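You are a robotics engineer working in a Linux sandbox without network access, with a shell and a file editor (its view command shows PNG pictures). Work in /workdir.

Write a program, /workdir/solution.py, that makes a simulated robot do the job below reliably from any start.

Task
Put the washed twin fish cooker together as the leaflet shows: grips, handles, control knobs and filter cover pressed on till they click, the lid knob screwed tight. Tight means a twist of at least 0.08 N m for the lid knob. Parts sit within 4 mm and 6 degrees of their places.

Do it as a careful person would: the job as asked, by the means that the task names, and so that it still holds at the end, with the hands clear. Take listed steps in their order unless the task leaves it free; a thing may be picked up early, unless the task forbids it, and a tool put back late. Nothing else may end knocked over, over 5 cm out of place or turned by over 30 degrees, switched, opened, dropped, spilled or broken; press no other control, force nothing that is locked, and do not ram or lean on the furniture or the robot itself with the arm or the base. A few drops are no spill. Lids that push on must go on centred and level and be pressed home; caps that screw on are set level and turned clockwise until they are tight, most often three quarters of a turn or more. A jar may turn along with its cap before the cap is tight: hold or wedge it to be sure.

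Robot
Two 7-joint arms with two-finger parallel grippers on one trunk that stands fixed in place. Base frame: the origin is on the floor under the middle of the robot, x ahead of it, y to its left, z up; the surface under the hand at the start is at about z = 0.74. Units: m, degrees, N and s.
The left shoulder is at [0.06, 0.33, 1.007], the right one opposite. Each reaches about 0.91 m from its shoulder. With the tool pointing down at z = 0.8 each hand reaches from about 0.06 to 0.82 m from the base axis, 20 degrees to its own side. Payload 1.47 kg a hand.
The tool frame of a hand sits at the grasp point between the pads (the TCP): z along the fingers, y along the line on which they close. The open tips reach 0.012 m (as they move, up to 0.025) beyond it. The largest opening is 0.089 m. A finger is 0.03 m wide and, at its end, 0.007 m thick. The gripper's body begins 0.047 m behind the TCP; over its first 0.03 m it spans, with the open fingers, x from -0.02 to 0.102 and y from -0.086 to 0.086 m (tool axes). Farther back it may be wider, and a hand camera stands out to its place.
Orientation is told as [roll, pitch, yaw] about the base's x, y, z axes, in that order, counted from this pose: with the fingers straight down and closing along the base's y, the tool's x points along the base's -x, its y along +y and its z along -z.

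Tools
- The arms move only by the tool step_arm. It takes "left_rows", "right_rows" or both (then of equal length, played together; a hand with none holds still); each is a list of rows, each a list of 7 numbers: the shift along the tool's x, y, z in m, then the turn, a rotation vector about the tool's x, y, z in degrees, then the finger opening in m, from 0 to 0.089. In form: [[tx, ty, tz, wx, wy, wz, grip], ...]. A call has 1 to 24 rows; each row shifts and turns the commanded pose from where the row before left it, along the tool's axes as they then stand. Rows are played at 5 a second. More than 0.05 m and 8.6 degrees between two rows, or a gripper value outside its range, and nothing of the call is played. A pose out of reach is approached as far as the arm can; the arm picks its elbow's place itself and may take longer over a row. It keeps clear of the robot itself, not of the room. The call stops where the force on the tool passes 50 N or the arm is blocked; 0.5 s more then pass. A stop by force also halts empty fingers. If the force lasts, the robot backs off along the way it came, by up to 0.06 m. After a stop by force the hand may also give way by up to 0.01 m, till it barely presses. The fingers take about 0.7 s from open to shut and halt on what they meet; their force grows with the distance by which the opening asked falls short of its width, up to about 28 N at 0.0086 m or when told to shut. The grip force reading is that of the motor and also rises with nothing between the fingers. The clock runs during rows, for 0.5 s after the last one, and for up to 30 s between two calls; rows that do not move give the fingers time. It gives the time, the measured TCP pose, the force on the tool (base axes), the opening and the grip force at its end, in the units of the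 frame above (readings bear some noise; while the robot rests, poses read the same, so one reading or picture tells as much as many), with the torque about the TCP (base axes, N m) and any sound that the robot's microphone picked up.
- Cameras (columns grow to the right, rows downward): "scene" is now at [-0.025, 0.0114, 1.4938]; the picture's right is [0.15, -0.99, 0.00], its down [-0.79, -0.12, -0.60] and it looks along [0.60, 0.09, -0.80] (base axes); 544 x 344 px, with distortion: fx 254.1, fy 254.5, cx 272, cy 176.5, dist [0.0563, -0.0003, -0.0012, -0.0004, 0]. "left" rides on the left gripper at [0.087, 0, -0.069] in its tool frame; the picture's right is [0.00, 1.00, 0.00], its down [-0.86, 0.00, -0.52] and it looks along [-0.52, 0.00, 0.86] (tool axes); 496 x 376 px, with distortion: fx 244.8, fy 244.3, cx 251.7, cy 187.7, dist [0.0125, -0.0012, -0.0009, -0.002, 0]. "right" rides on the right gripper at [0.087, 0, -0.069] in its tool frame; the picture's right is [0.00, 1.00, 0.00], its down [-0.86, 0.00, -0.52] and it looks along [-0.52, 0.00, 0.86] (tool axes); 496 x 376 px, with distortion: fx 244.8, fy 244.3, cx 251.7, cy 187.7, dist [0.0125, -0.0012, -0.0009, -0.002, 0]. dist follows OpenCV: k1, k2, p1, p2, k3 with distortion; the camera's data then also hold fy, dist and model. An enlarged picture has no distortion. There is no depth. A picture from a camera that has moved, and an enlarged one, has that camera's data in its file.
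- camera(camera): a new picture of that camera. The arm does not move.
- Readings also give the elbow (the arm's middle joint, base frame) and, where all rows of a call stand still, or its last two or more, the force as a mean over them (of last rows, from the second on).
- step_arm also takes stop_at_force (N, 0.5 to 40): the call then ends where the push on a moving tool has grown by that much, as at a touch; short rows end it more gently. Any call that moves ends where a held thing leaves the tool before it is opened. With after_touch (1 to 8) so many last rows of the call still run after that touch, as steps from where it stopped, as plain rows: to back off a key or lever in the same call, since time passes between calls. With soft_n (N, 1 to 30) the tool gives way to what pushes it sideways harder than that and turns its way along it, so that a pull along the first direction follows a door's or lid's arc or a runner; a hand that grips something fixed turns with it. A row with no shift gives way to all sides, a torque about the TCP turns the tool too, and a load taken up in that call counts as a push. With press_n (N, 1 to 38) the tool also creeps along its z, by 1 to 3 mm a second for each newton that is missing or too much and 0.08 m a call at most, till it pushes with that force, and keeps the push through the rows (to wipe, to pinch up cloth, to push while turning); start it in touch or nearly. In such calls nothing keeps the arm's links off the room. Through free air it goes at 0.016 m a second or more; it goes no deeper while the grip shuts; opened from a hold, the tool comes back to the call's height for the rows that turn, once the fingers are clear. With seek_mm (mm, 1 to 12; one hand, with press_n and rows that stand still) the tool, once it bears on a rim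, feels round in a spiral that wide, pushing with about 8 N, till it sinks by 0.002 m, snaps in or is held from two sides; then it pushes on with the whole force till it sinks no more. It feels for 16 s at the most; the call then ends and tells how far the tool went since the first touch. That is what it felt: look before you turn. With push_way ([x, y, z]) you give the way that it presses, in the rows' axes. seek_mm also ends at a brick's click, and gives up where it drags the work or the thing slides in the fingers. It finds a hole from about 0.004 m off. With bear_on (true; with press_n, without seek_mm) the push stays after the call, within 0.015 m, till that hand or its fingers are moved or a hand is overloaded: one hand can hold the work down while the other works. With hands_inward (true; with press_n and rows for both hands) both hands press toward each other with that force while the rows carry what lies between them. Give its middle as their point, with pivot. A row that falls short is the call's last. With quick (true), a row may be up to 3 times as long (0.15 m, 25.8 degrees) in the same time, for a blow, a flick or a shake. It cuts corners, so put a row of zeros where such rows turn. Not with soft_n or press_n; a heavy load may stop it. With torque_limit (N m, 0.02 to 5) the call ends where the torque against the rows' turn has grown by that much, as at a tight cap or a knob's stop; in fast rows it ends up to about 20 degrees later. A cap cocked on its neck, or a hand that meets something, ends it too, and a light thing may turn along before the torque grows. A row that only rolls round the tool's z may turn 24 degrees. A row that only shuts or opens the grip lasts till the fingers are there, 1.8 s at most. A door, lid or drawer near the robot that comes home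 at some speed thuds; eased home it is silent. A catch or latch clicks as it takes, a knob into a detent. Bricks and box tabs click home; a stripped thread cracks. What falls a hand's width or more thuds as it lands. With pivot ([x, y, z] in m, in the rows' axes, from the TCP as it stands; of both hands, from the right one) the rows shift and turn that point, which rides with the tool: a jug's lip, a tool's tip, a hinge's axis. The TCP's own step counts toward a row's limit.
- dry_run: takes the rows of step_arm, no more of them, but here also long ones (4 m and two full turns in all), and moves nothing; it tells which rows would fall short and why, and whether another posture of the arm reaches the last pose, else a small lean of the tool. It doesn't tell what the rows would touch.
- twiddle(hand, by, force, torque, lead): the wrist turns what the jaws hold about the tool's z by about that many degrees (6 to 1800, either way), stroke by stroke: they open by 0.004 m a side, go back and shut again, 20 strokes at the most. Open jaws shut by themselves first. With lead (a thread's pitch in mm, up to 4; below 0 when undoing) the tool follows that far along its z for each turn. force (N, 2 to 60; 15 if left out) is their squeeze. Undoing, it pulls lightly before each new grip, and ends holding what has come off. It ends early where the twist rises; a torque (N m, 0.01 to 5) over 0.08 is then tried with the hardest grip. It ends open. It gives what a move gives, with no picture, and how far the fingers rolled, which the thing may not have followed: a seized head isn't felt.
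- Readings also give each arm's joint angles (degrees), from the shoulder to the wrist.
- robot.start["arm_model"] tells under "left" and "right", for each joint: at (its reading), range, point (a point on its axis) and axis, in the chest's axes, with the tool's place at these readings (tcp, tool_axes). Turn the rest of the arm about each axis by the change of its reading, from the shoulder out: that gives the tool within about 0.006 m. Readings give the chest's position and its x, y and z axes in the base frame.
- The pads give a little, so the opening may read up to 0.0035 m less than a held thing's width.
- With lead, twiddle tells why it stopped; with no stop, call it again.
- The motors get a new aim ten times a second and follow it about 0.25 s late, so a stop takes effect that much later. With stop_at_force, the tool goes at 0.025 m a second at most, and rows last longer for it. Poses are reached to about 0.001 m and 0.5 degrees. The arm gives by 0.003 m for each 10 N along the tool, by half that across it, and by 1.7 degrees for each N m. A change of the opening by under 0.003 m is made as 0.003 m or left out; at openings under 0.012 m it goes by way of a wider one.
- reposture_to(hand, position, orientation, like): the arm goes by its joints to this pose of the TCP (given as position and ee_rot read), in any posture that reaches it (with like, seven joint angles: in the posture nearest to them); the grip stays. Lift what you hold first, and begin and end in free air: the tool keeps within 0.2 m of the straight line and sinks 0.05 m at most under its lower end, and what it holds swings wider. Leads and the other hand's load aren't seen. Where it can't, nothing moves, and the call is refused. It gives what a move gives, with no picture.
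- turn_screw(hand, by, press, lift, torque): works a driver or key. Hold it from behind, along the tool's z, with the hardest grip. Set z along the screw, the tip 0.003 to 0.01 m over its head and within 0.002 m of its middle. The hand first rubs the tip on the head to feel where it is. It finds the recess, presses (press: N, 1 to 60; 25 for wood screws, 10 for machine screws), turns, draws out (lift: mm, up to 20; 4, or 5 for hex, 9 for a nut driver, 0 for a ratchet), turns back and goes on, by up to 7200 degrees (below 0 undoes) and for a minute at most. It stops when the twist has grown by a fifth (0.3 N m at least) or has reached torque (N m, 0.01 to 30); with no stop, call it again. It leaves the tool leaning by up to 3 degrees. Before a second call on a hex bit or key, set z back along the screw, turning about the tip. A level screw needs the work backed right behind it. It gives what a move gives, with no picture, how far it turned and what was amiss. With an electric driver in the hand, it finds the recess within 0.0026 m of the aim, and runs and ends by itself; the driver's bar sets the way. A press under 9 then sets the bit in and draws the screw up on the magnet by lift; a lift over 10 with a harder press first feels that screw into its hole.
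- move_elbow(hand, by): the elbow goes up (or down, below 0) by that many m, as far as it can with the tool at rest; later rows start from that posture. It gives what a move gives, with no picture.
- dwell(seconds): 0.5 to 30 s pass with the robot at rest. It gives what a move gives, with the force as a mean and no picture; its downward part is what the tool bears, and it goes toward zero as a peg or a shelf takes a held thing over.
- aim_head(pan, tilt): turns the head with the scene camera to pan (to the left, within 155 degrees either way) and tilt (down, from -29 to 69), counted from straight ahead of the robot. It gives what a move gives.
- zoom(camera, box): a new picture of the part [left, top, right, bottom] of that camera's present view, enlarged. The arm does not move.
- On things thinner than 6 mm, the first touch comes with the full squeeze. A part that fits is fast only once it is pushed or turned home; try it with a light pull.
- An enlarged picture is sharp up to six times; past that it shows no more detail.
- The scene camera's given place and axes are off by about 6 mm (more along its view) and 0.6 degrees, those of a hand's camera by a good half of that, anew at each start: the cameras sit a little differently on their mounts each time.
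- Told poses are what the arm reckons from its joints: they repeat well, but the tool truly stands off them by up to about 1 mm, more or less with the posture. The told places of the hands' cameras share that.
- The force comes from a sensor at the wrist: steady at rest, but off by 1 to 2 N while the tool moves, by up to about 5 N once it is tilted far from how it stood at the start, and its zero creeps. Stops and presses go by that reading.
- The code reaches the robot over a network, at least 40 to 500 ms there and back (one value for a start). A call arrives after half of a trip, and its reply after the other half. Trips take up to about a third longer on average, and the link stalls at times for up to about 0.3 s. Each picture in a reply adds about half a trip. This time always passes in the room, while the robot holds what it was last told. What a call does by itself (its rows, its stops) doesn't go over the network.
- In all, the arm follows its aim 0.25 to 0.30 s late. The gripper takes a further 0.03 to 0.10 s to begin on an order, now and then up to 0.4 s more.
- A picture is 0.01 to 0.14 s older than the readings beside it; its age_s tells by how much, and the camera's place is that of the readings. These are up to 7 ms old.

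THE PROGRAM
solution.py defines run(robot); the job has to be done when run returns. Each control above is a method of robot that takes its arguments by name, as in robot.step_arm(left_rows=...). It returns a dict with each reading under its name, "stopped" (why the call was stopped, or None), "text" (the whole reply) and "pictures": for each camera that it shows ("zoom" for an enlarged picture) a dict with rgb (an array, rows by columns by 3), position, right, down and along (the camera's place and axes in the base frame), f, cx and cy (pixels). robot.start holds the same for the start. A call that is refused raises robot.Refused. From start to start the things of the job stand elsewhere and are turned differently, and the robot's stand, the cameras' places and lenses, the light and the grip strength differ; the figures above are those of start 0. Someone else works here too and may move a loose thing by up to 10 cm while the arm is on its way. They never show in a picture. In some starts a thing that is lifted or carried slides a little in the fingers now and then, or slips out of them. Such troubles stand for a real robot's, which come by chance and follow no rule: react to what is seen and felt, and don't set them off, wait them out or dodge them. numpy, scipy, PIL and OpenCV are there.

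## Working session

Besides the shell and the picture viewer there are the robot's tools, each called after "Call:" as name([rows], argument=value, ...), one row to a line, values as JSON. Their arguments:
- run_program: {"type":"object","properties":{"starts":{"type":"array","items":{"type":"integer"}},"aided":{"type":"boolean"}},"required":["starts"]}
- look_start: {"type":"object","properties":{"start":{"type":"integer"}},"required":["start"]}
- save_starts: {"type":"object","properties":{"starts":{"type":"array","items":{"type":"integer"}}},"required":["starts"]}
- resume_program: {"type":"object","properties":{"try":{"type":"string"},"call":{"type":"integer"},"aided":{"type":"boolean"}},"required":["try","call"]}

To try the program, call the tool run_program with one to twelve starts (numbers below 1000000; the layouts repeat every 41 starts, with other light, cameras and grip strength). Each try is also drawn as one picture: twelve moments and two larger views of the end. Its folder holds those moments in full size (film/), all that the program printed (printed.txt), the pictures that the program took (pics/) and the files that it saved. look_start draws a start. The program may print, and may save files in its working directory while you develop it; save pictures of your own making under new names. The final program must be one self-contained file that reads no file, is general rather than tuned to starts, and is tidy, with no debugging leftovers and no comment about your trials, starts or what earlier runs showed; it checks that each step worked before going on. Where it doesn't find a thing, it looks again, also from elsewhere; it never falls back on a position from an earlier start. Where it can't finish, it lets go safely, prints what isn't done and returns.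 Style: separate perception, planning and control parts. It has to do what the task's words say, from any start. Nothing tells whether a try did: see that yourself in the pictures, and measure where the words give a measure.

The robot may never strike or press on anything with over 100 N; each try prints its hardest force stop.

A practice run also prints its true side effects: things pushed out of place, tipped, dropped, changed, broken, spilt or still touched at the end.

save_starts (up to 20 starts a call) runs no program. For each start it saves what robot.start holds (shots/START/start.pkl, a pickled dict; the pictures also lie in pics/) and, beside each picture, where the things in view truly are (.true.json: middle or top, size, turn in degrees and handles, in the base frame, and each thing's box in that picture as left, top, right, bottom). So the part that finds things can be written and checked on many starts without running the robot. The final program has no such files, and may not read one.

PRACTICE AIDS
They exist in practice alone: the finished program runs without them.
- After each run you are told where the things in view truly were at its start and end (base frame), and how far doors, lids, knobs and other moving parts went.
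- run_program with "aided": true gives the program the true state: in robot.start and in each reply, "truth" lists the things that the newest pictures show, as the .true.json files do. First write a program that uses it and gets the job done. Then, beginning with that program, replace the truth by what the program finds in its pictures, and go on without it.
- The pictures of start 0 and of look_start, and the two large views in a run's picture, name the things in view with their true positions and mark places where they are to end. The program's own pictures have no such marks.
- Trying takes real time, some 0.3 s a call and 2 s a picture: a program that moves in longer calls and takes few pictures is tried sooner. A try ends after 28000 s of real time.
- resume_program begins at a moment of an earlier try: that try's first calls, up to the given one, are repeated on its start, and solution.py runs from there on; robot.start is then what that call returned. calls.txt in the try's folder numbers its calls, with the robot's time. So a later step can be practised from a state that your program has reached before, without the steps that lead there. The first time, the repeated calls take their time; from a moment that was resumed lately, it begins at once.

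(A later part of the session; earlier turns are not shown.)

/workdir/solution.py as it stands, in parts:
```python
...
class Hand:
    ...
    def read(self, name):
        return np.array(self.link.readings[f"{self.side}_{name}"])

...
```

```bash
cd /workdir && ls && wc -l src/* && nproc && free -g
```

```text
__pycache__
ba.py
build.py
dev.py
devhooks.py
devlib.py
devshapes.py
dimfit.py
lab.py
lg.sh
montage.py
old
ortho.py
pics
rect.py
runs
shots
shw.py
solution.py
src
start0
tmp
   154 src/a_geometry.py
   105 src/b_shape.py
   418 src/c_parts.py
   281 src/d_vision.py
   264 src/e_search.py
   156 src/f_arm.py
   420 src/g_plan.py
   162 src/h_control.py
   480 src/i_job.py
  2440 total
2
               total        used        free      shared  buff/cache   available
Mem:               3           0           3           0           0           3
Swap:              0           0           0
```

```bash
cd /workdir && cat src/i_job.py
```

```text
# ======================================================================================
# The job
# ======================================================================================


class Crew:
    """The two hands, what is known of the room, and moves along planned routes."""

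    def __init__(self, robot):
        self.link, self.scene = Link(robot), Scene()
        self.left = Hand(self.link, "left", (0, 15, -15), (0.41, 0.29, 0.15), 20)
        self.right = Hand(self.link, "right", (30, 44, 17), (0.44, 0.09, 0.55), 90)
        self.planner = Planner(self.scene, [self.left, self.right])

    def route(self, hand, goal):
        router = self.planner.router(hand)
        legs = router.route(hand.joints, hand.pose, goal) or router.detour(hand.joints, hand.pose, goal)
        if not legs:
            raise Setback(f"the {hand.side} hand has no safe route")
        return legs

    def go(self, hand, goal):
        hand.travel(self.route(hand, goal))

    def carry(self, hand, goal):
        """Takes a load to the goal, and feels its way down."""
        *before, descent = self.route(hand, goal)
        hand.travel(before)
        if hand.follow(descent.tools, GENTLE, stop_at_force=6):
            raise Setback(f"the {hand.load.kind.name} met something on its way down")

    def park(self, hand):
        if not alike(hand.pose, hand.home, 0.01, 5):
            self.go(hand, hand.home)

    def make_way_for(self, hand):
        self.park(self.planner.other(hand))


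class Lookout:
    """Takes the cameras to where they can see, and keeps the scene up to date."""

    EYES = {"right": [(0.70, -0.04), (0.68, -0.30), (0.42, -0.26)],
            "left": [(0.42, 0.04), (0.62, 0.25), (0.38, 0.50), (0.60, 0.64), (0.44, 0.78)]}
    EYE_HEIGHT = 1.19
    AREA = (0.1, -0.65), (1.0, 1.05)

    def __init__(self, crew):
        self.crew, self.scene = crew, crew.scene
        self.sought = set()

    def head_view(self, picture=None):
        picture = picture or self.crew.link.picture("scene")
        return View(picture, Camera(picture, np.eye(4)), np.eye(4))

    def find_table(self):
        views = [self.head_view(self.crew.link.readings["pictures"]["scene"])]
        for pan in (0, -20, 20, 0):
            self.scene.find([TABLE], views, (0, -1), (1.4, 1.4), 6 * MM)
            for table in self.scene.all(TABLE):
                for kind in (WALL, UNSEEN):
                    self.scene.fixtures.append(Thing(kind, table.pose))
                    self.scene.fixtures[-1].attach(table)
                return
            self.crew.link.call("aim_head", pan=pan, tilt=50)
            views.append(self.head_view())
        raise Setback("the table can't be made out")

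    def put_eye(self, hand, eye):
        """Takes the hand's camera to a point or near it, looking straight down. Tells whether it can get there."""
        router, inward = self.crew.planner.router(hand), np.array([0, -np.sign(eye[1]), 0])
        for point in eye + np.outer((0, 0.05, 0.1, 0.16), inward):
            tool = hand.arm.facing_out(point, 28)
            tool = shifted(tool, point - apply(tool, hand.camera.pose[:3, 3]))
            legs = router.clearance(tool, 0.04)[0] > 0.03 and router.route(hand.joints, hand.pose, tool)
            if legs:
                hand.travel(legs)
                return True
        return False

    def view_from(self, hand, eye):
        """A whole and an enlarged view straight down from a point, if the hand's camera can get there."""
        middle = eye * (1, 1, 0) + TABLE_TOP * UP + 0.19 * np.array([(1, 0, 0), (-1, 0, 0)])
        return [hand.look(), hand.look(middle)] if self.put_eye(hand, eye) else []

    def sweep(self, shift=(0, 0, 0)):
        """Views of the whole table."""
        views = []
        for hand in (self.crew.right, self.crew.left):
            self.crew.make_way_for(hand)
            for eye in self.EYES[hand.side]:
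                views += self.view_from(hand, np.array([*eye, self.EYE_HEIGHT]) + shift)
        return views

    def survey(self):
        """Finds everything on the table and calibrates the hands' cameras on it."""
        scene, views = self.scene, []
        self.find_table()
        for shift in ((0, 0, 0), (-0.05, 0.06, -0.06), (0.04, 0.1, -0.04)):
            views += self.sweep(shift)
            for hand in self.crew.planner.hands:
                calibrate_on_fingers(hand.camera, [view for view in views if view.camera is hand.camera and view.whole])
            for view in views:
                view.place()
            scene.survey_table([view for view in views if view.whole])
            scene.find(PARTS, views, *self.AREA, 3 * MM)
            if all(len(scene.all(kind)) == kind.count for kind in PARTS):
                break
        if not scene.all(HOUSING):
            raise Setback("the housing can't be found")
        overview = [view for view in views if view.whole] + [self.head_view()]
        scene.find([WIDE_MAT, NARROW_MAT], overview, (0, -0.8), (1.1, 1.2), 5 * MM)
        scene.find([LEAFLET], overview, (0.55, -0.8), (1.3, 1.2), 5 * MM)
        scene.fixtures = [thing for thing in scene.fixtures if thing.kind is not UNSEEN]
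        self.calibrate(views)
        scene.fixtures += [Thing(STAND, heater.pose) for heater in scene.all(HEATER)]

    def calibrate(self, views):
        """Adds views of the housing from all round, and fits the cameras along with the parts."""
        scene, hand, housing = self.scene, self.crew.left, self.scene.all(HOUSING)[0]
        for spin in (-120, -40, 40, 120):
            self.crew.go(hand, hand.arm.facing_out(housing.pose[:3, 3] + 0.26 * UP, 8, spin))
            views.append(hand.look())
        scene.calibrate(views)
        scene.survey_table([view for view in views if view.whole])

    def check_on(self, hand, thing):
        """Looks for a thing from where the hand is, then from higher up, then all over the table."""
        enough = Scene.LIKELY if thing in self.sought or thing.kind is HOUSING else Scene.SURE
        score = self.scene.refind(thing, [hand.look(), hand.look(thing.corners)], 0.12)
        if score < enough and not hand.load:
            eye = np.r_[thing.middle[:2], self.EYE_HEIGHT - 0.06]
            views = self.view_from(hand, eye + 0.05 * unit((hand.arm.shoulder - eye) * (1, 1, 0)))
            score = self.scene.refind(thing, views, 0.2) if views else score
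            if score < Scene.SURE:
                score = self.scene.refind(thing, self.sweep(), 0.6)
            self.sought.add(thing)
        if score < Scene.LIKELY:
            raise Setback(f"the {thing.kind.name} can't be found")
        return score

    def oversee(self, hand, thing):
        """Measures the cooker from above, with what lies loose in it and the given part. Tells whether that shows."""
        cooker = thing.stack[0]
        parts = [part for part in self.scene.parts if part.borne_by([cooker])]
        points = np.vstack([part.corners for part in parts])
        if not self.put_eye(hand, np.r_[(points.min(0) + points.max(0))[:2] / 2, TABLE_TOP + 0.42]):
            self.crew.park(hand)
        views = [hand.look(points)]
        if not self.scene.gauge(cooker, views):
            self.check_on(hand, cooker)
            views = [hand.look()]
        if thing is not cooker and thing.kind not in BULKY:
            views.append(hand.look(thing.corners))
        chosen = [part for part in parts if part.kind in FLOATING or part in thing.stack[1:]]
        shown = {part: self.scene.gauge(part, views) for part in sorted(chosen, key=lambda part: len(part.stack))}
        return shown.get(thing, True)


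class Fitter:
    """Takes the parts to their seats and fastens them."""

    SAG = 2
    PROBES = np.vstack([np.zeros((2, 2)), circle(1.4, count=6)[[0, 3, 1, 4, 2, 5]]]) * MM

    def __init__(self, crew, lookout):
        self.crew, self.lookout, self.scene, self.planner = crew, lookout, crew.scene, crew.planner
        self.mounted, self.clicked_on, self.doubted, self.fallback = [], [], set(), None

    def mount(self, step):
        """Does one step of the leaflet, with whichever of the like parts is nearest and gives least trouble."""
        base = [thing for thing in self.scene.all(HOUSING) + self.mounted if thing.kind is step.base][step.which]
        troubles = {thing: 0 for thing in self.scene.all(step.part) if thing not in self.mounted}
        if not troubles:
            raise Setback(f"the {step.part.name} can't be found")
        moves, shoulder = 0, self.crew.left.arm.shoulder
        while not any(thing in self.mounted for thing in troubles):
            thing = min(troubles, key=lambda thing: np.linalg.norm(thing.middle - shoulder) + troubles[thing] // 2)
            if moves > 9:
                raise Setback(f"the {thing.kind.name} doesn't get to its seat")
            try:
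                moves += self.advance(thing, step, base, moves < 2)
            except Setback:
                troubles[thing] += 1
                self.recover()
                if sum(troubles.values()) > 7:
                    raise
                self.look_again(thing, base)
        with contextlib.suppress(Setback):
            self.true_up()

    def advance(self, thing, step, base, choosy):
        """Makes one transfer, unless the thing isn't where the plan has it."""
        seat = base.pose @ pose(np.array(step.seat) * MM)
        plan = self.planner.transfer(thing, step, seat, choosy)
        thing.seat = inverse(base.pose) @ raised(plan.place, -step.drop * MM)
        if not self.take(plan, thing):
            return 0.3
        if plan.taken_by:
            plan = self.pass_on(plan, thing, step, seat)
        if plan.final:
            self.install(plan, thing, step, base)
        else:
            self.put_down(plan, thing)
        return 1

    def recover(self):
        """Leaves both hands empty, with what they held back where it came from or else on what is below."""
        for hand in self.planner.hands:
            if hand.load and self.holds(self.fallback):
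                try:
                    self.put_down(self.fallback, hand.load)
                except Setback:
                    if hand.load and self.holds(self.fallback):
                        with contextlib.suppress(Setback):
                            hand.move(raised(hand.pose, TABLE_TOP - hand.load.corners[:, 2].min()), GENTLE, stop_at_force=4)
            if hand.load or hand.opening < hand.width - 2 * MM:
                hand.hold(None)
                hand.grip(hand.width + 0.008)

    def look_again(self, thing, base):
        """Finds the cooker and a loose thing anew."""
        with contextlib.suppress(Setback):
            self.crew.make_way_for(self.crew.left)
            self.lookout.oversee(self.crew.left, base)
        if thing.base is None:
            hand = min(self.planner.hands, key=lambda hand: np.linalg.norm(thing.middle - hand.arm.shoulder))
            with contextlib.suppress(Setback):
                self.crew.make_way_for(hand)
                self.lookout.put_eye(hand, np.r_[thing.middle[:2], 1.13])
                self.lookout.check_on(hand, thing)

    @staticmethod
    def holds(plan):
        """Whether the fingers are as far apart as the grasp is wide."""
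        return -min(4 * MM, plan.grasp.width / 2) < plan.hand.width - plan.grasp.width < 3 * MM

    def take(self, plan, thing):
        """Grips the thing. False if it isn't where the plan has it."""
        hand, planned = plan.hand, thing.pose
        hover = plan.grasp.hold @ pose((0, 0, -Planner.HOVER))
        self.crew.make_way_for(hand)
        if hand.pose[2, 3] > 0.95:
            hand.grip(plan.opening)
        self.crew.go(hand, planned @ hover)
        hand.grip(plan.opening)
        self.lookout.check_on(hand, thing)
        if not (alike(thing.pose, planned, 5 * MM, 8) and alike(hand.pose, planned @ hover, 0.01, 5)):
            return False
        hand.move(thing.pose @ hover)
        self.close_on(plan, thing)
        self.fallback = Transfer(hand, plan.grasp, plan.opening, thing.pose)
        if plan.grasp.pinch.slant:
            thing.pose = thing.pose @ about_flange(plan.grasp, self.SAG)
        return True

    def close_on(self, plan, thing):
        hand, goal = plan.hand, thing.pose @ plan.grasp.hold
        hand.move(goal, GENTLE, stop_at_force=6)
        if alike(hand.pose, goal, 3 * MM, 3):
            hand.grip(0)
            if self.holds(plan):
                return hand.hold(thing)
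            hand.grip(plan.opening)
        thing.failed.append(plan.grasp.hold)
        raise Setback(f"the fingers missed the {thing.kind.name}")

    def check_load(self, plan, *views):
        """Checks that the hand still holds its load, and measures how it sits in the fingers."""
        if not self.holds(plan):
            raise Setback(f"the {plan.hand.load.kind.name} has slipped")
        self.scene.gauge_load(plan.hand, views)

    def release(self, plan, thing, base=None):
        hand = plan.hand
        hand.grip(min(plan.opening, plan.grasp.width + 8 * MM))
        hand.hold(None)
        thing.attach(base)
        hand.back_off(Planner.HOVER)

    def put_down(self, plan, thing):
        hand = plan.hand
        self.crew.carry(hand, raised(plan.place, 0.02) @ inverse(thing.offset))
        self.check_load(plan, hand.look(thing.corners))
        hand.move(raised(plan.place, 0.012) @ inverse(thing.offset), GENTLE, stop_at_force=5)
        if not hand.move(raised(hand.pose, -0.025), CREEP, stop_at_force=4):
            raise Setback(f"nothing bears the {thing.kind.name}")
        self.release(plan, thing)
        thing.pose = pose((*thing.pose[:2, 3], plan.place[2, 3]), plan.place[:3, :3])
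        thing.failed.clear()

    def pass_on(self, plan, thing, step, seat):
        """Passes the thing to the other hand. Returns that hand's transfer."""
        giver, taker, take = plan.hand, self.planner.other(plan.hand), plan.taken_by
        taking = Transfer(taker, take, take.width + 0.012, plan.place)
        self.crew.go(giver, plan.place @ inverse(thing.offset))
        self.check_load(plan, giver.look(thing.corners))
        taker.grip(taking.opening)
        for back in (0.1, Planner.HOVER):
            self.crew.go(taker, thing.pose @ take.hold @ pose((0, 0, -back)))
            view = taker.look(thing.corners)
            view.blockers.append((gripper_boxes(giver.width), giver.pose))
            fit({thing: doubt(2, 2, 2, 2)}, [view], self.scene.parts, WIDE)
        taker.move(thing.pose @ take.hold @ pose((0, 0, -Planner.HOVER)))
        self.close_on(taking, thing)
        giver.grip(plan.grasp.width + 0.012)
        giver.hold(None)
        giver.back_off(0.1)
        self.crew.park(giver)
        picks = [(0, take, taking.opening)]
        self.fallback = self.planner.standing(taker, thing, picks, step, self.planner.seatings(thing, step, seat))
        if not self.fallback:
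            raise Setback(f"there is no room to stand the {thing.kind.name}")
        return self.fallback

    def install(self, plan, thing, step, base):
        self.crew.link.clicked = False
        self.bring(plan, thing, step, base)
        (self.sink if plan.grasp.pinch.slant else self.land)(plan, thing, step, base)
        if step.joint == SCREWS:
            self.screw(plan, thing, base)
        for force in (24, 28):
            if step.joint == CLICKS and not self.crew.link.clicked:
                plan.hand.press(force)
        self.release(plan, thing, base)
        if step.joint == CLICKS and not self.crew.link.clicked:
            self.push_home(plan, thing, base)
        self.inspect(plan.hand, thing, step)
        self.mounted.append(thing)
        if step.joint == CLICKS:
            self.clicked_on.append(thing)

    def aim(self, plan, thing, base, height):
        """Looks at the held thing and, unless that hides it, at its base.

        Returns the tool's pose that has the thing at a height over its seat, and whether the base is in doubt.
        """
        views = [plan.hand.look(np.vstack([base.corners, thing.corners]))]
        if thing.kind.pointer:
            views.append(plan.hand.look(thing.corners))
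        self.check_load(plan, *views)
        missed = thing.kind not in BULKY and not self.scene.gauge(base, views)
        return raised(base.pose @ thing.seat, height) @ inverse(thing.offset), missed

    def bring(self, plan, thing, step, base):
        """Carries the thing to just over its seat."""
        hand, height = plan.hand, step.hover + step.drop * MM
        goal = raised(base.pose @ thing.seat, height) @ inverse(thing.offset)
        for _ in range(3):
            *before, descent = self.crew.route(hand, goal)
            hand.travel(before)
            planned, (goal, missed) = goal, self.aim(plan, thing, base, height)
            if missed and thing not in self.doubted:
                self.doubted.add(thing)
                raise Setback(f"the {base.kind.name} isn't where it was")
            if alike(goal, planned, 0.01, 6):
                break
        path = goal @ inverse(planned) @ descent.tools
        hand.move(path[0])
        if hand.follow(path, GENTLE, stop_at_force=6):
            raise Setback(f"the {thing.kind.name} met something on its way in")

    def land(self, plan, thing, step, base):
        """Lines the thing up and lowers it into its seat. A floating base would follow a search, so it is probed."""
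        hand, firm = plan.hand, base.kind not in FLOATING
        for probe in self.PROBES[:4] if firm else self.PROBES:
            for _ in range(3):
                goal = shifted(self.aim(plan, thing, base, step.hover + step.drop * MM)[0], (*probe, 0))
                settled = alike(hand.pose, goal, 1.5 * MM, 1)
                hand.move(goal, GENTLE, stop_at_force=6)
                if settled:
                    break
            if self.lower(hand, thing, step, base, 4, firm):
                return
        raise Setback(f"the {thing.kind.name} doesn't go in")

    def sink(self, plan, thing, step, base):
        """Rolls a slanted pinch upright, with the thing partly in its base, and lowers it the rest of the way."""
        hand, place = plan.hand, thing.pose
        holds = place @ rolled_holds(plan.grasp)
        hand.follow(holds, GENTLE)
        thing.pose = place
        if not any(self.lower(hand, thing, step, base, 7, True) for _ in range(3)):
            hand.follow(holds[::-1], GENTLE)
            thing.pose = place
            raise Setback(f"the {thing.kind.name} doesn't go in")

    def lower(self, hand, thing, step, base, force, search):
        """Lowers the thing till it bears. Unless it has passed the entry of its seat, lifts it again and says so."""
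        def height():
            return thing.pose[2, 3] - (base.pose @ thing.seat)[2, 3]

        inside = (step.entry - max(2, 0.35 * (step.entry - step.drop))) * MM
        bears = hand.move(raised(hand.pose, -height() - 0.012), CREEP, stop_at_force=force)
        if search and height() > inside:
            hand.press(8, 0, seek_mm=5)
        if bears and height() < inside:
            return True
        hand.move(raised(hand.pose, step.hover + step.drop * MM - height()), GENTLE)
        return False

    def true_up(self):
        """Shifts the parts that lie loose in the cooker to the middles of their seats, as far as they can be gripped."""
        for part in self.mounted:
            group = [part] + [thing for thing in self.clicked_on if thing.base is part]
            for slack in (1.5, 1.9, 2.3) if part.kind in FLOATING else ():
                if all(alike(thing.pose, thing.due, slack * MM, slack) for thing in group):
                    break
                way = None if self.laden(part) else self.planner.regrip(group)
                if way:
                    self.shift(part, *way)

    def laden(self, part):
        """Whether a part that was set on later keeps this one from being shifted."""
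        later = self.mounted[self.mounted.index(part) + 1:]
        return part.kind in (POT, GUARD) and any(thing.kind is BASKET for thing in later)

    def shift(self, part, thing, hold, opening):
        """Grips a thing that is the part or is fast on it, and slides it to where it is due."""
        hand = self.crew.left
        hand.grip(opening)
        self.crew.go(hand, thing.pose @ hold @ pose((0, 0, -Planner.HOVER)))
        if not hand.move(thing.pose @ hold, GENTLE, stop_at_force=5):
            hand.grip(0)
            before = hand.pose
            hand.move(thing.due @ inverse(thing.pose) @ before, CREEP, stop_at_force=9)
            part.pose = hand.pose @ inverse(before) @ part.pose
            hand.grip(opening)
        hand.back_off(Planner.HOVER)
        self.lookout.oversee(hand, thing)

    def push_home(self, plan, thing, base):
        """Presses a thing that sits on its seat with the fingertips, till it clicks."""
        hand, pinch = plan.hand, plan.grasp.pinch
        top = apply(base.pose @ thing.seat, (np.array(pinch.centre) + pinch.height / 2 * UP) * MM)
        tool = pose(top, hand.pose[:3, :3]) @ pose((0, 0, -tip_reach(0)))
        hand.grip(0)
        hand.move(raised(tool, 0.015))
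        hand.move(raised(tool, -0.003), CREEP, stop_at_force=4)
        for force in (28, 36):
            if not self.crew.link.clicked:
                hand.press(force)
        hand.move(raised(tool, Planner.HOVER))
        if not self.crew.link.clicked:
            thing.attach(None)
            raise Setback(f"the {thing.kind.name} doesn't click")

    def screw(self, plan, thing, base):
        """Turns the thing clockwise till it is tight and down on its seat."""
        hand = plan.hand
        hand.press(4)
        tight = any(hand.twiddle(720, 0.13, 1.0) for _ in range(4))
        if not tight or thing.pose[2, 3] - (base.pose @ thing.seat)[2, 3] > 2.5 * MM:
            raise Setback(f"the {thing.kind.name} doesn't get tight on its seat")

    def inspect(self, hand, thing, step):
        """Checks that the thing that has been let go sits in its seat."""
        thing.offset = thing.seat = pose(np.array(step.seat) * MM)
        shows = self.lookout.oversee(hand, thing)
        if step.joint == RESTS and not (shows and alike(thing.offset, thing.seat, 8 * MM, 8)):
            thing.attach(None)
            raise Setback(f"the {thing.kind.name} doesn't sit in its seat")


def run(robot):
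    crew = Crew(robot)
    lookout = Lookout(crew)
    fitter = Fitter(crew, lookout)
    try:
        lookout.survey()
        for step in STEPS:
            fitter.mount(step)
    except (Setback, robot.Refused) as trouble:
        fitter.recover()
        print(f"Stopped: {trouble}. Not mounted:", ", ".join(step.part.name for step in STEPS[len(fitter.mounted):]))
    for hand in (crew.left, crew.right):
        with contextlib.suppress(Setback):
            crew.park(hand)
```

```bash
cd /workdir && python build.py dev secs=4200 cap=12 && python -c "import ast;ast.parse(open('solution.py').read())" && cat devhooks.py && cat build.py
```

```text
2557 lines
import sys,time,pickle,traceback; sys.path.insert(0,'/workdir')
import dev
KINDS={k.name:k for k in PARTS+[TABLE,WIDE_MAT,NARROW_MAT,LEAFLET,WALL,UNSEEN,STAND]}
TN={'housing':'fish cooker housing','pot':'enamel oil pot','heater':'heater unit','guard':'element guard','basket':'small fry basket','lid':'fish cooker lid','red knob':'red heat knob','white knob':'white timer knob','handle':'basket handle'}
class D: rec=None; crew=None; fitter=None; log=None; looks=None; truth=[]; t0=time.time()
def T(*a):
    D.log.write(f"{D.rec._n-1:4d} {D.crew.link.readings.get('clock',0) if D.crew else 0:5.0f} "+' '.join(str(x) for x in a)+'\n'); D.log.flush()
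def mmv(v,d=1): return '('+' '.join(f'{x/MM:.{d}f}' for x in v)+')'
def ps(p): return f"{mmv(p[:3,3],0)}y{yaw_of(p):.0f}t{tilt_of(p):.0f}"
def dv(a,b,frame=None):
    d=difference(a,b); R=np.eye(3) if frame is None else frame[:3,:3].T
    return mmv(R@d[:3])+'['+' '.join(f'{x:.1f}' for x in np.degrees(R@d[3:]))+']'
def terr(th):
    c=[t for t in D.truth if t['name']==TN.get(th.kind.name,th.kind.name)]
    if not c: return ''
    b=th.boxes; m=apply(th.pose,(b[:,0].min(0)+b[:,1].max(0))/2)
    t=min(c,key=lambda t:np.linalg.norm(m-t['centre']))
    return f"ERR{mmv(m-t['centre'],0)}y{wrapped(yaw_of(th.pose)-t['yaw'],max(th.kind.period,1)):.0f}t{tilt_of(th.pose):.0f}/{t['tilt']}"
def snap():
    c=D.crew; al=c.scene.parts+c.scene.fixtures
    return dict(things=[(t.kind.name,t.pose,al.index(t.base) if isinstance(t.base,Thing) else None,t.seat) for t in al],n=len(c.scene.parts),
        mounts=[h.camera.pose for h in (c.left,c.right)],told=D.told,open=[h.opening for h in (c.left,c.right)],mounted=[al.index(t) for t in D.fitter.mounted] if D.fitter else [],clicked=[al.index(t) for t in D.fitter.clicked_on] if D.fitter else [])
def keep(tag,views): pickle.dump((tag,D.rec._n-1,[(getattr(v,'n',0),getattr(v,'side','scene'),getattr(v,'width',0)) for v in views],snap()),D.looks); D.looks.flush()
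def hook(cls,name):
    def deco(f):
        old=getattr(cls,name); setattr(cls,name,lambda self,*a,**k:f(old,self,*a,**k))
    return deco
@hook(Link,'picture')
def _(old,self,*a):
    p=old(self,*a); t=D.rec.last.get('truth') or []; D.truth=t.get('things',[]) if isinstance(t,dict) else t; return p
@hook(Link,'call')
def _(old,self,tool,**k):
    if len(D.setbacks)>int(OPTS.get('cap',9)) or time.time()-D.t0>int(OPTS.get('secs',3000)): raise KeyError('dev cap')
    r=old(self,tool,**k)
    ex=[l[:150] for l in r['text'].split('\n') if not l.startswith(('left_','right_','chest','head','clock','stops so','left joints','right joints','hardest press'))]
    h=D.crew.right if 'right_rows' in k or k.get('hand')=='right' else D.crew.left
    o={a:b for a,b in k.items() if a in('press_n','seek_mm','by')}
    if ex or o: T('   >',tool,o or '',mmv(h.pose[:3,3]),'F',h.read('wrist_force').tolist(),'w',round(h.width/MM,1),ex)
    return r
@hook(Hand,'look')
def _(old,self,*a):
    v=old(self,*a); v.n=D.rec._n-1; v.side=self.side; v.width=self.width; return v
@hook(Scene,'measure')
def _(old,self,thing,views,*a):
    b=thing.pose; s=old(self,thing,views,*a); T('  measure',thing.kind.name,f'{s:.2f}',ps(thing.pose),dv(thing.pose,b),terr(thing)); keep('measure '+thing.kind.name,views); return s
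@hook(Scene,'sight')
def _(old,self,kind,*a,**k):
    t=time.time(); r=old(self,kind,*a,**k); T('  sight',kind.name,f'{r[1]:.2f}',r[0] and ps(r[0].pose),f'{time.time()-t:.1f}s'); return r
_fb=fit_best
def fit_best(*a):
    D.share=_fb(*a); return D.share
@hook(Fitter,'shift')
def _(old,self,part,thing,*a):
    T(' SHIFT',part.kind.name,'by',thing.kind.name,dv(thing.pose,thing.due)); return old(self,part,thing,*a)
@hook(Scene,'survey_table')
def _(old,self,views):
    old(self,views); T(' table',f'{D.share:.2f}',ps(self.all(TABLE)[0].pose))
@hook(Scene,'gauge')
def _(old,self,t,views):
    b=t.pose; s=old(self,t,views); par=t.base if isinstance(t.base,Thing) else self.all(HOUSING)[0]
    T('  gauge',f"{t.kind.name} {D.share:.2f} {dv(t.pose,b)}{terr(t)}",*(['due',dv(t.pose,t.due,par.pose)] if t.seat is not None else [])); keep('gauge '+t.kind.name,views); return s
@hook(Scene,'gauge_load')
def _(old,self,hand,views):
    t=hand.load; b=t.pose; r=old(self,hand,views); T('  load',f'{r:.2f}',dv(t.pose,b,hand.pose),terr(t)); keep('load '+t.kind.name,views); return r
@hook(Planner,'transfer')
def _(old,self,thing,*a):
    t=time.time(); p=old(self,thing,*a); u=thing.pose@p.grasp.hold
    T(' plan',p.hand.side,'FINAL' if p.final else 'pass' if p.taken_by else 'stage','hold',ps(p.grasp.hold),'tilt',round(180-tilt_of(u)),f'open {p.opening/MM:.0f}/{p.grasp.width/MM:.0f}','to',ps(p.place),f'{time.time()-t:.1f}s'); return p
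@hook(Fitter,'lower')
def _(old,self,hand,thing,step,base,*a):
    r=old(self,hand,thing,step,base,*a); T('  landed',r,dv(thing.pose,base.pose@thing.seat,base.pose)); return r
@hook(Hand,'hold')
def _(old,self,thing):
    old(self,thing)
    if thing: T('  gripped',f'{self.width/MM:.1f}',self.read('finger_force'),self.read('wrist_force').tolist())
@hook(Lookout,'calibrate')
def _(old,self,views):
    old(self,views)
    for h,t in zip(self.crew.planner.hands,D.told): T(' mount',h.side,dv(h.camera.pose,t))
@hook(Fitter,'mount')
def _(old,self,step):
    k=len(self.mounted); D.fitter=self
    if k>=int(OPTS.get('upto',99)): raise KeyError('dev stop')
    T('STEP',k,step.part.name,f'real {time.time()-D.t0:.0f}s'); pickle.dump(snap(),open(f'state_{k}.pkl','wb')); old(self,step)
def _init(self,*a):
    Exception.__init__(self,*a); T('SETBACK',str(a[0])[:200]); D.setbacks.append(f'{len(D.fitter.mounted) if D.fitter else -1}:{str(a[0])[:50]}')
Setback.__init__=_init
@hook(Crew,'__init__')
def _(old,self,robot):
    if 'resume' in OPTS:
        now=robot.start; robot.start=dev.calls(OPTS.get('origin',OPTS['resume']))[0][2]
    old(self,robot); D.crew=self; D.told=[h.camera.pose for h in (self.left,self.right)]
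    if 'resume' in OPTS:
        s=pickle.load(open(dev.folder(OPTS['resume'])+f"/state_{OPTS['step']}.pkl",'rb')); D.state=s
        self.link.readings=now if 'left_position' in now else robot.dwell(seconds=0.5)
        al=[Thing(KINDS[n],p) for n,p,b,st in s['things']]
        for t,(n,p,b,st) in zip(al,s['things']): t.seat=st; t.attach(None if b is None else al[b])
        self.scene.parts,self.scene.fixtures=al[:s['n']],al[s['n']:]; D.mounted=[al[i] for i in s['mounted']]; D.clicked=[al[i] for i in s['clicked']]
        for h,m,o in zip((self.left,self.right),s['mounts'],s['open']): h.camera.pose=m; h.opening=o
if 'resume' in OPTS:
    Lookout.survey=lambda self:None
    @hook(Fitter,'__init__')
    def _(old,self,*a): old(self,*a); self.mounted=D.mounted; self.clicked_on=D.clicked
    @hook(Fitter,'mount')
    def _(old,self,step):
        if [s is step for s in STEPS].index(True)>=int(OPTS['step']): old(self,step)
_run=run
def run(robot):
    D.rec=dev.Recorder(robot); D.log=open('trace.txt','w'); D.looks=open('looks.pkl','wb'); D.setbacks=[]; D.t0=time.time(); D.crew=D.fitter=None
    try: _run(D.rec)
    except Exception: T(traceback.format_exc()); print(traceback.format_exc()[-100:])
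    T('END',f'real {time.time()-D.t0:.0f}s'); print(f'real {time.time()-D.t0:.0f}s',D.setbacks[:8])
    pickle.dump(snap(),open('state_end.pkl','wb'))
"""python3 build.py [dev [key=value ...] | final]"""
import sys, dev
src=dev.source()
if len(sys.argv)>1 and sys.argv[1]=='dev':
    opts=dict(a.split('=') for a in sys.argv[2:])
    src+=f"\n\nOPTS={opts!r}\n"+open('/workdir/devhooks.py').read()
open('/workdir/solution.py','w').write(src)
compile(src,'solution.py','exec'); print(len(src.split('\n')),'lines')
```

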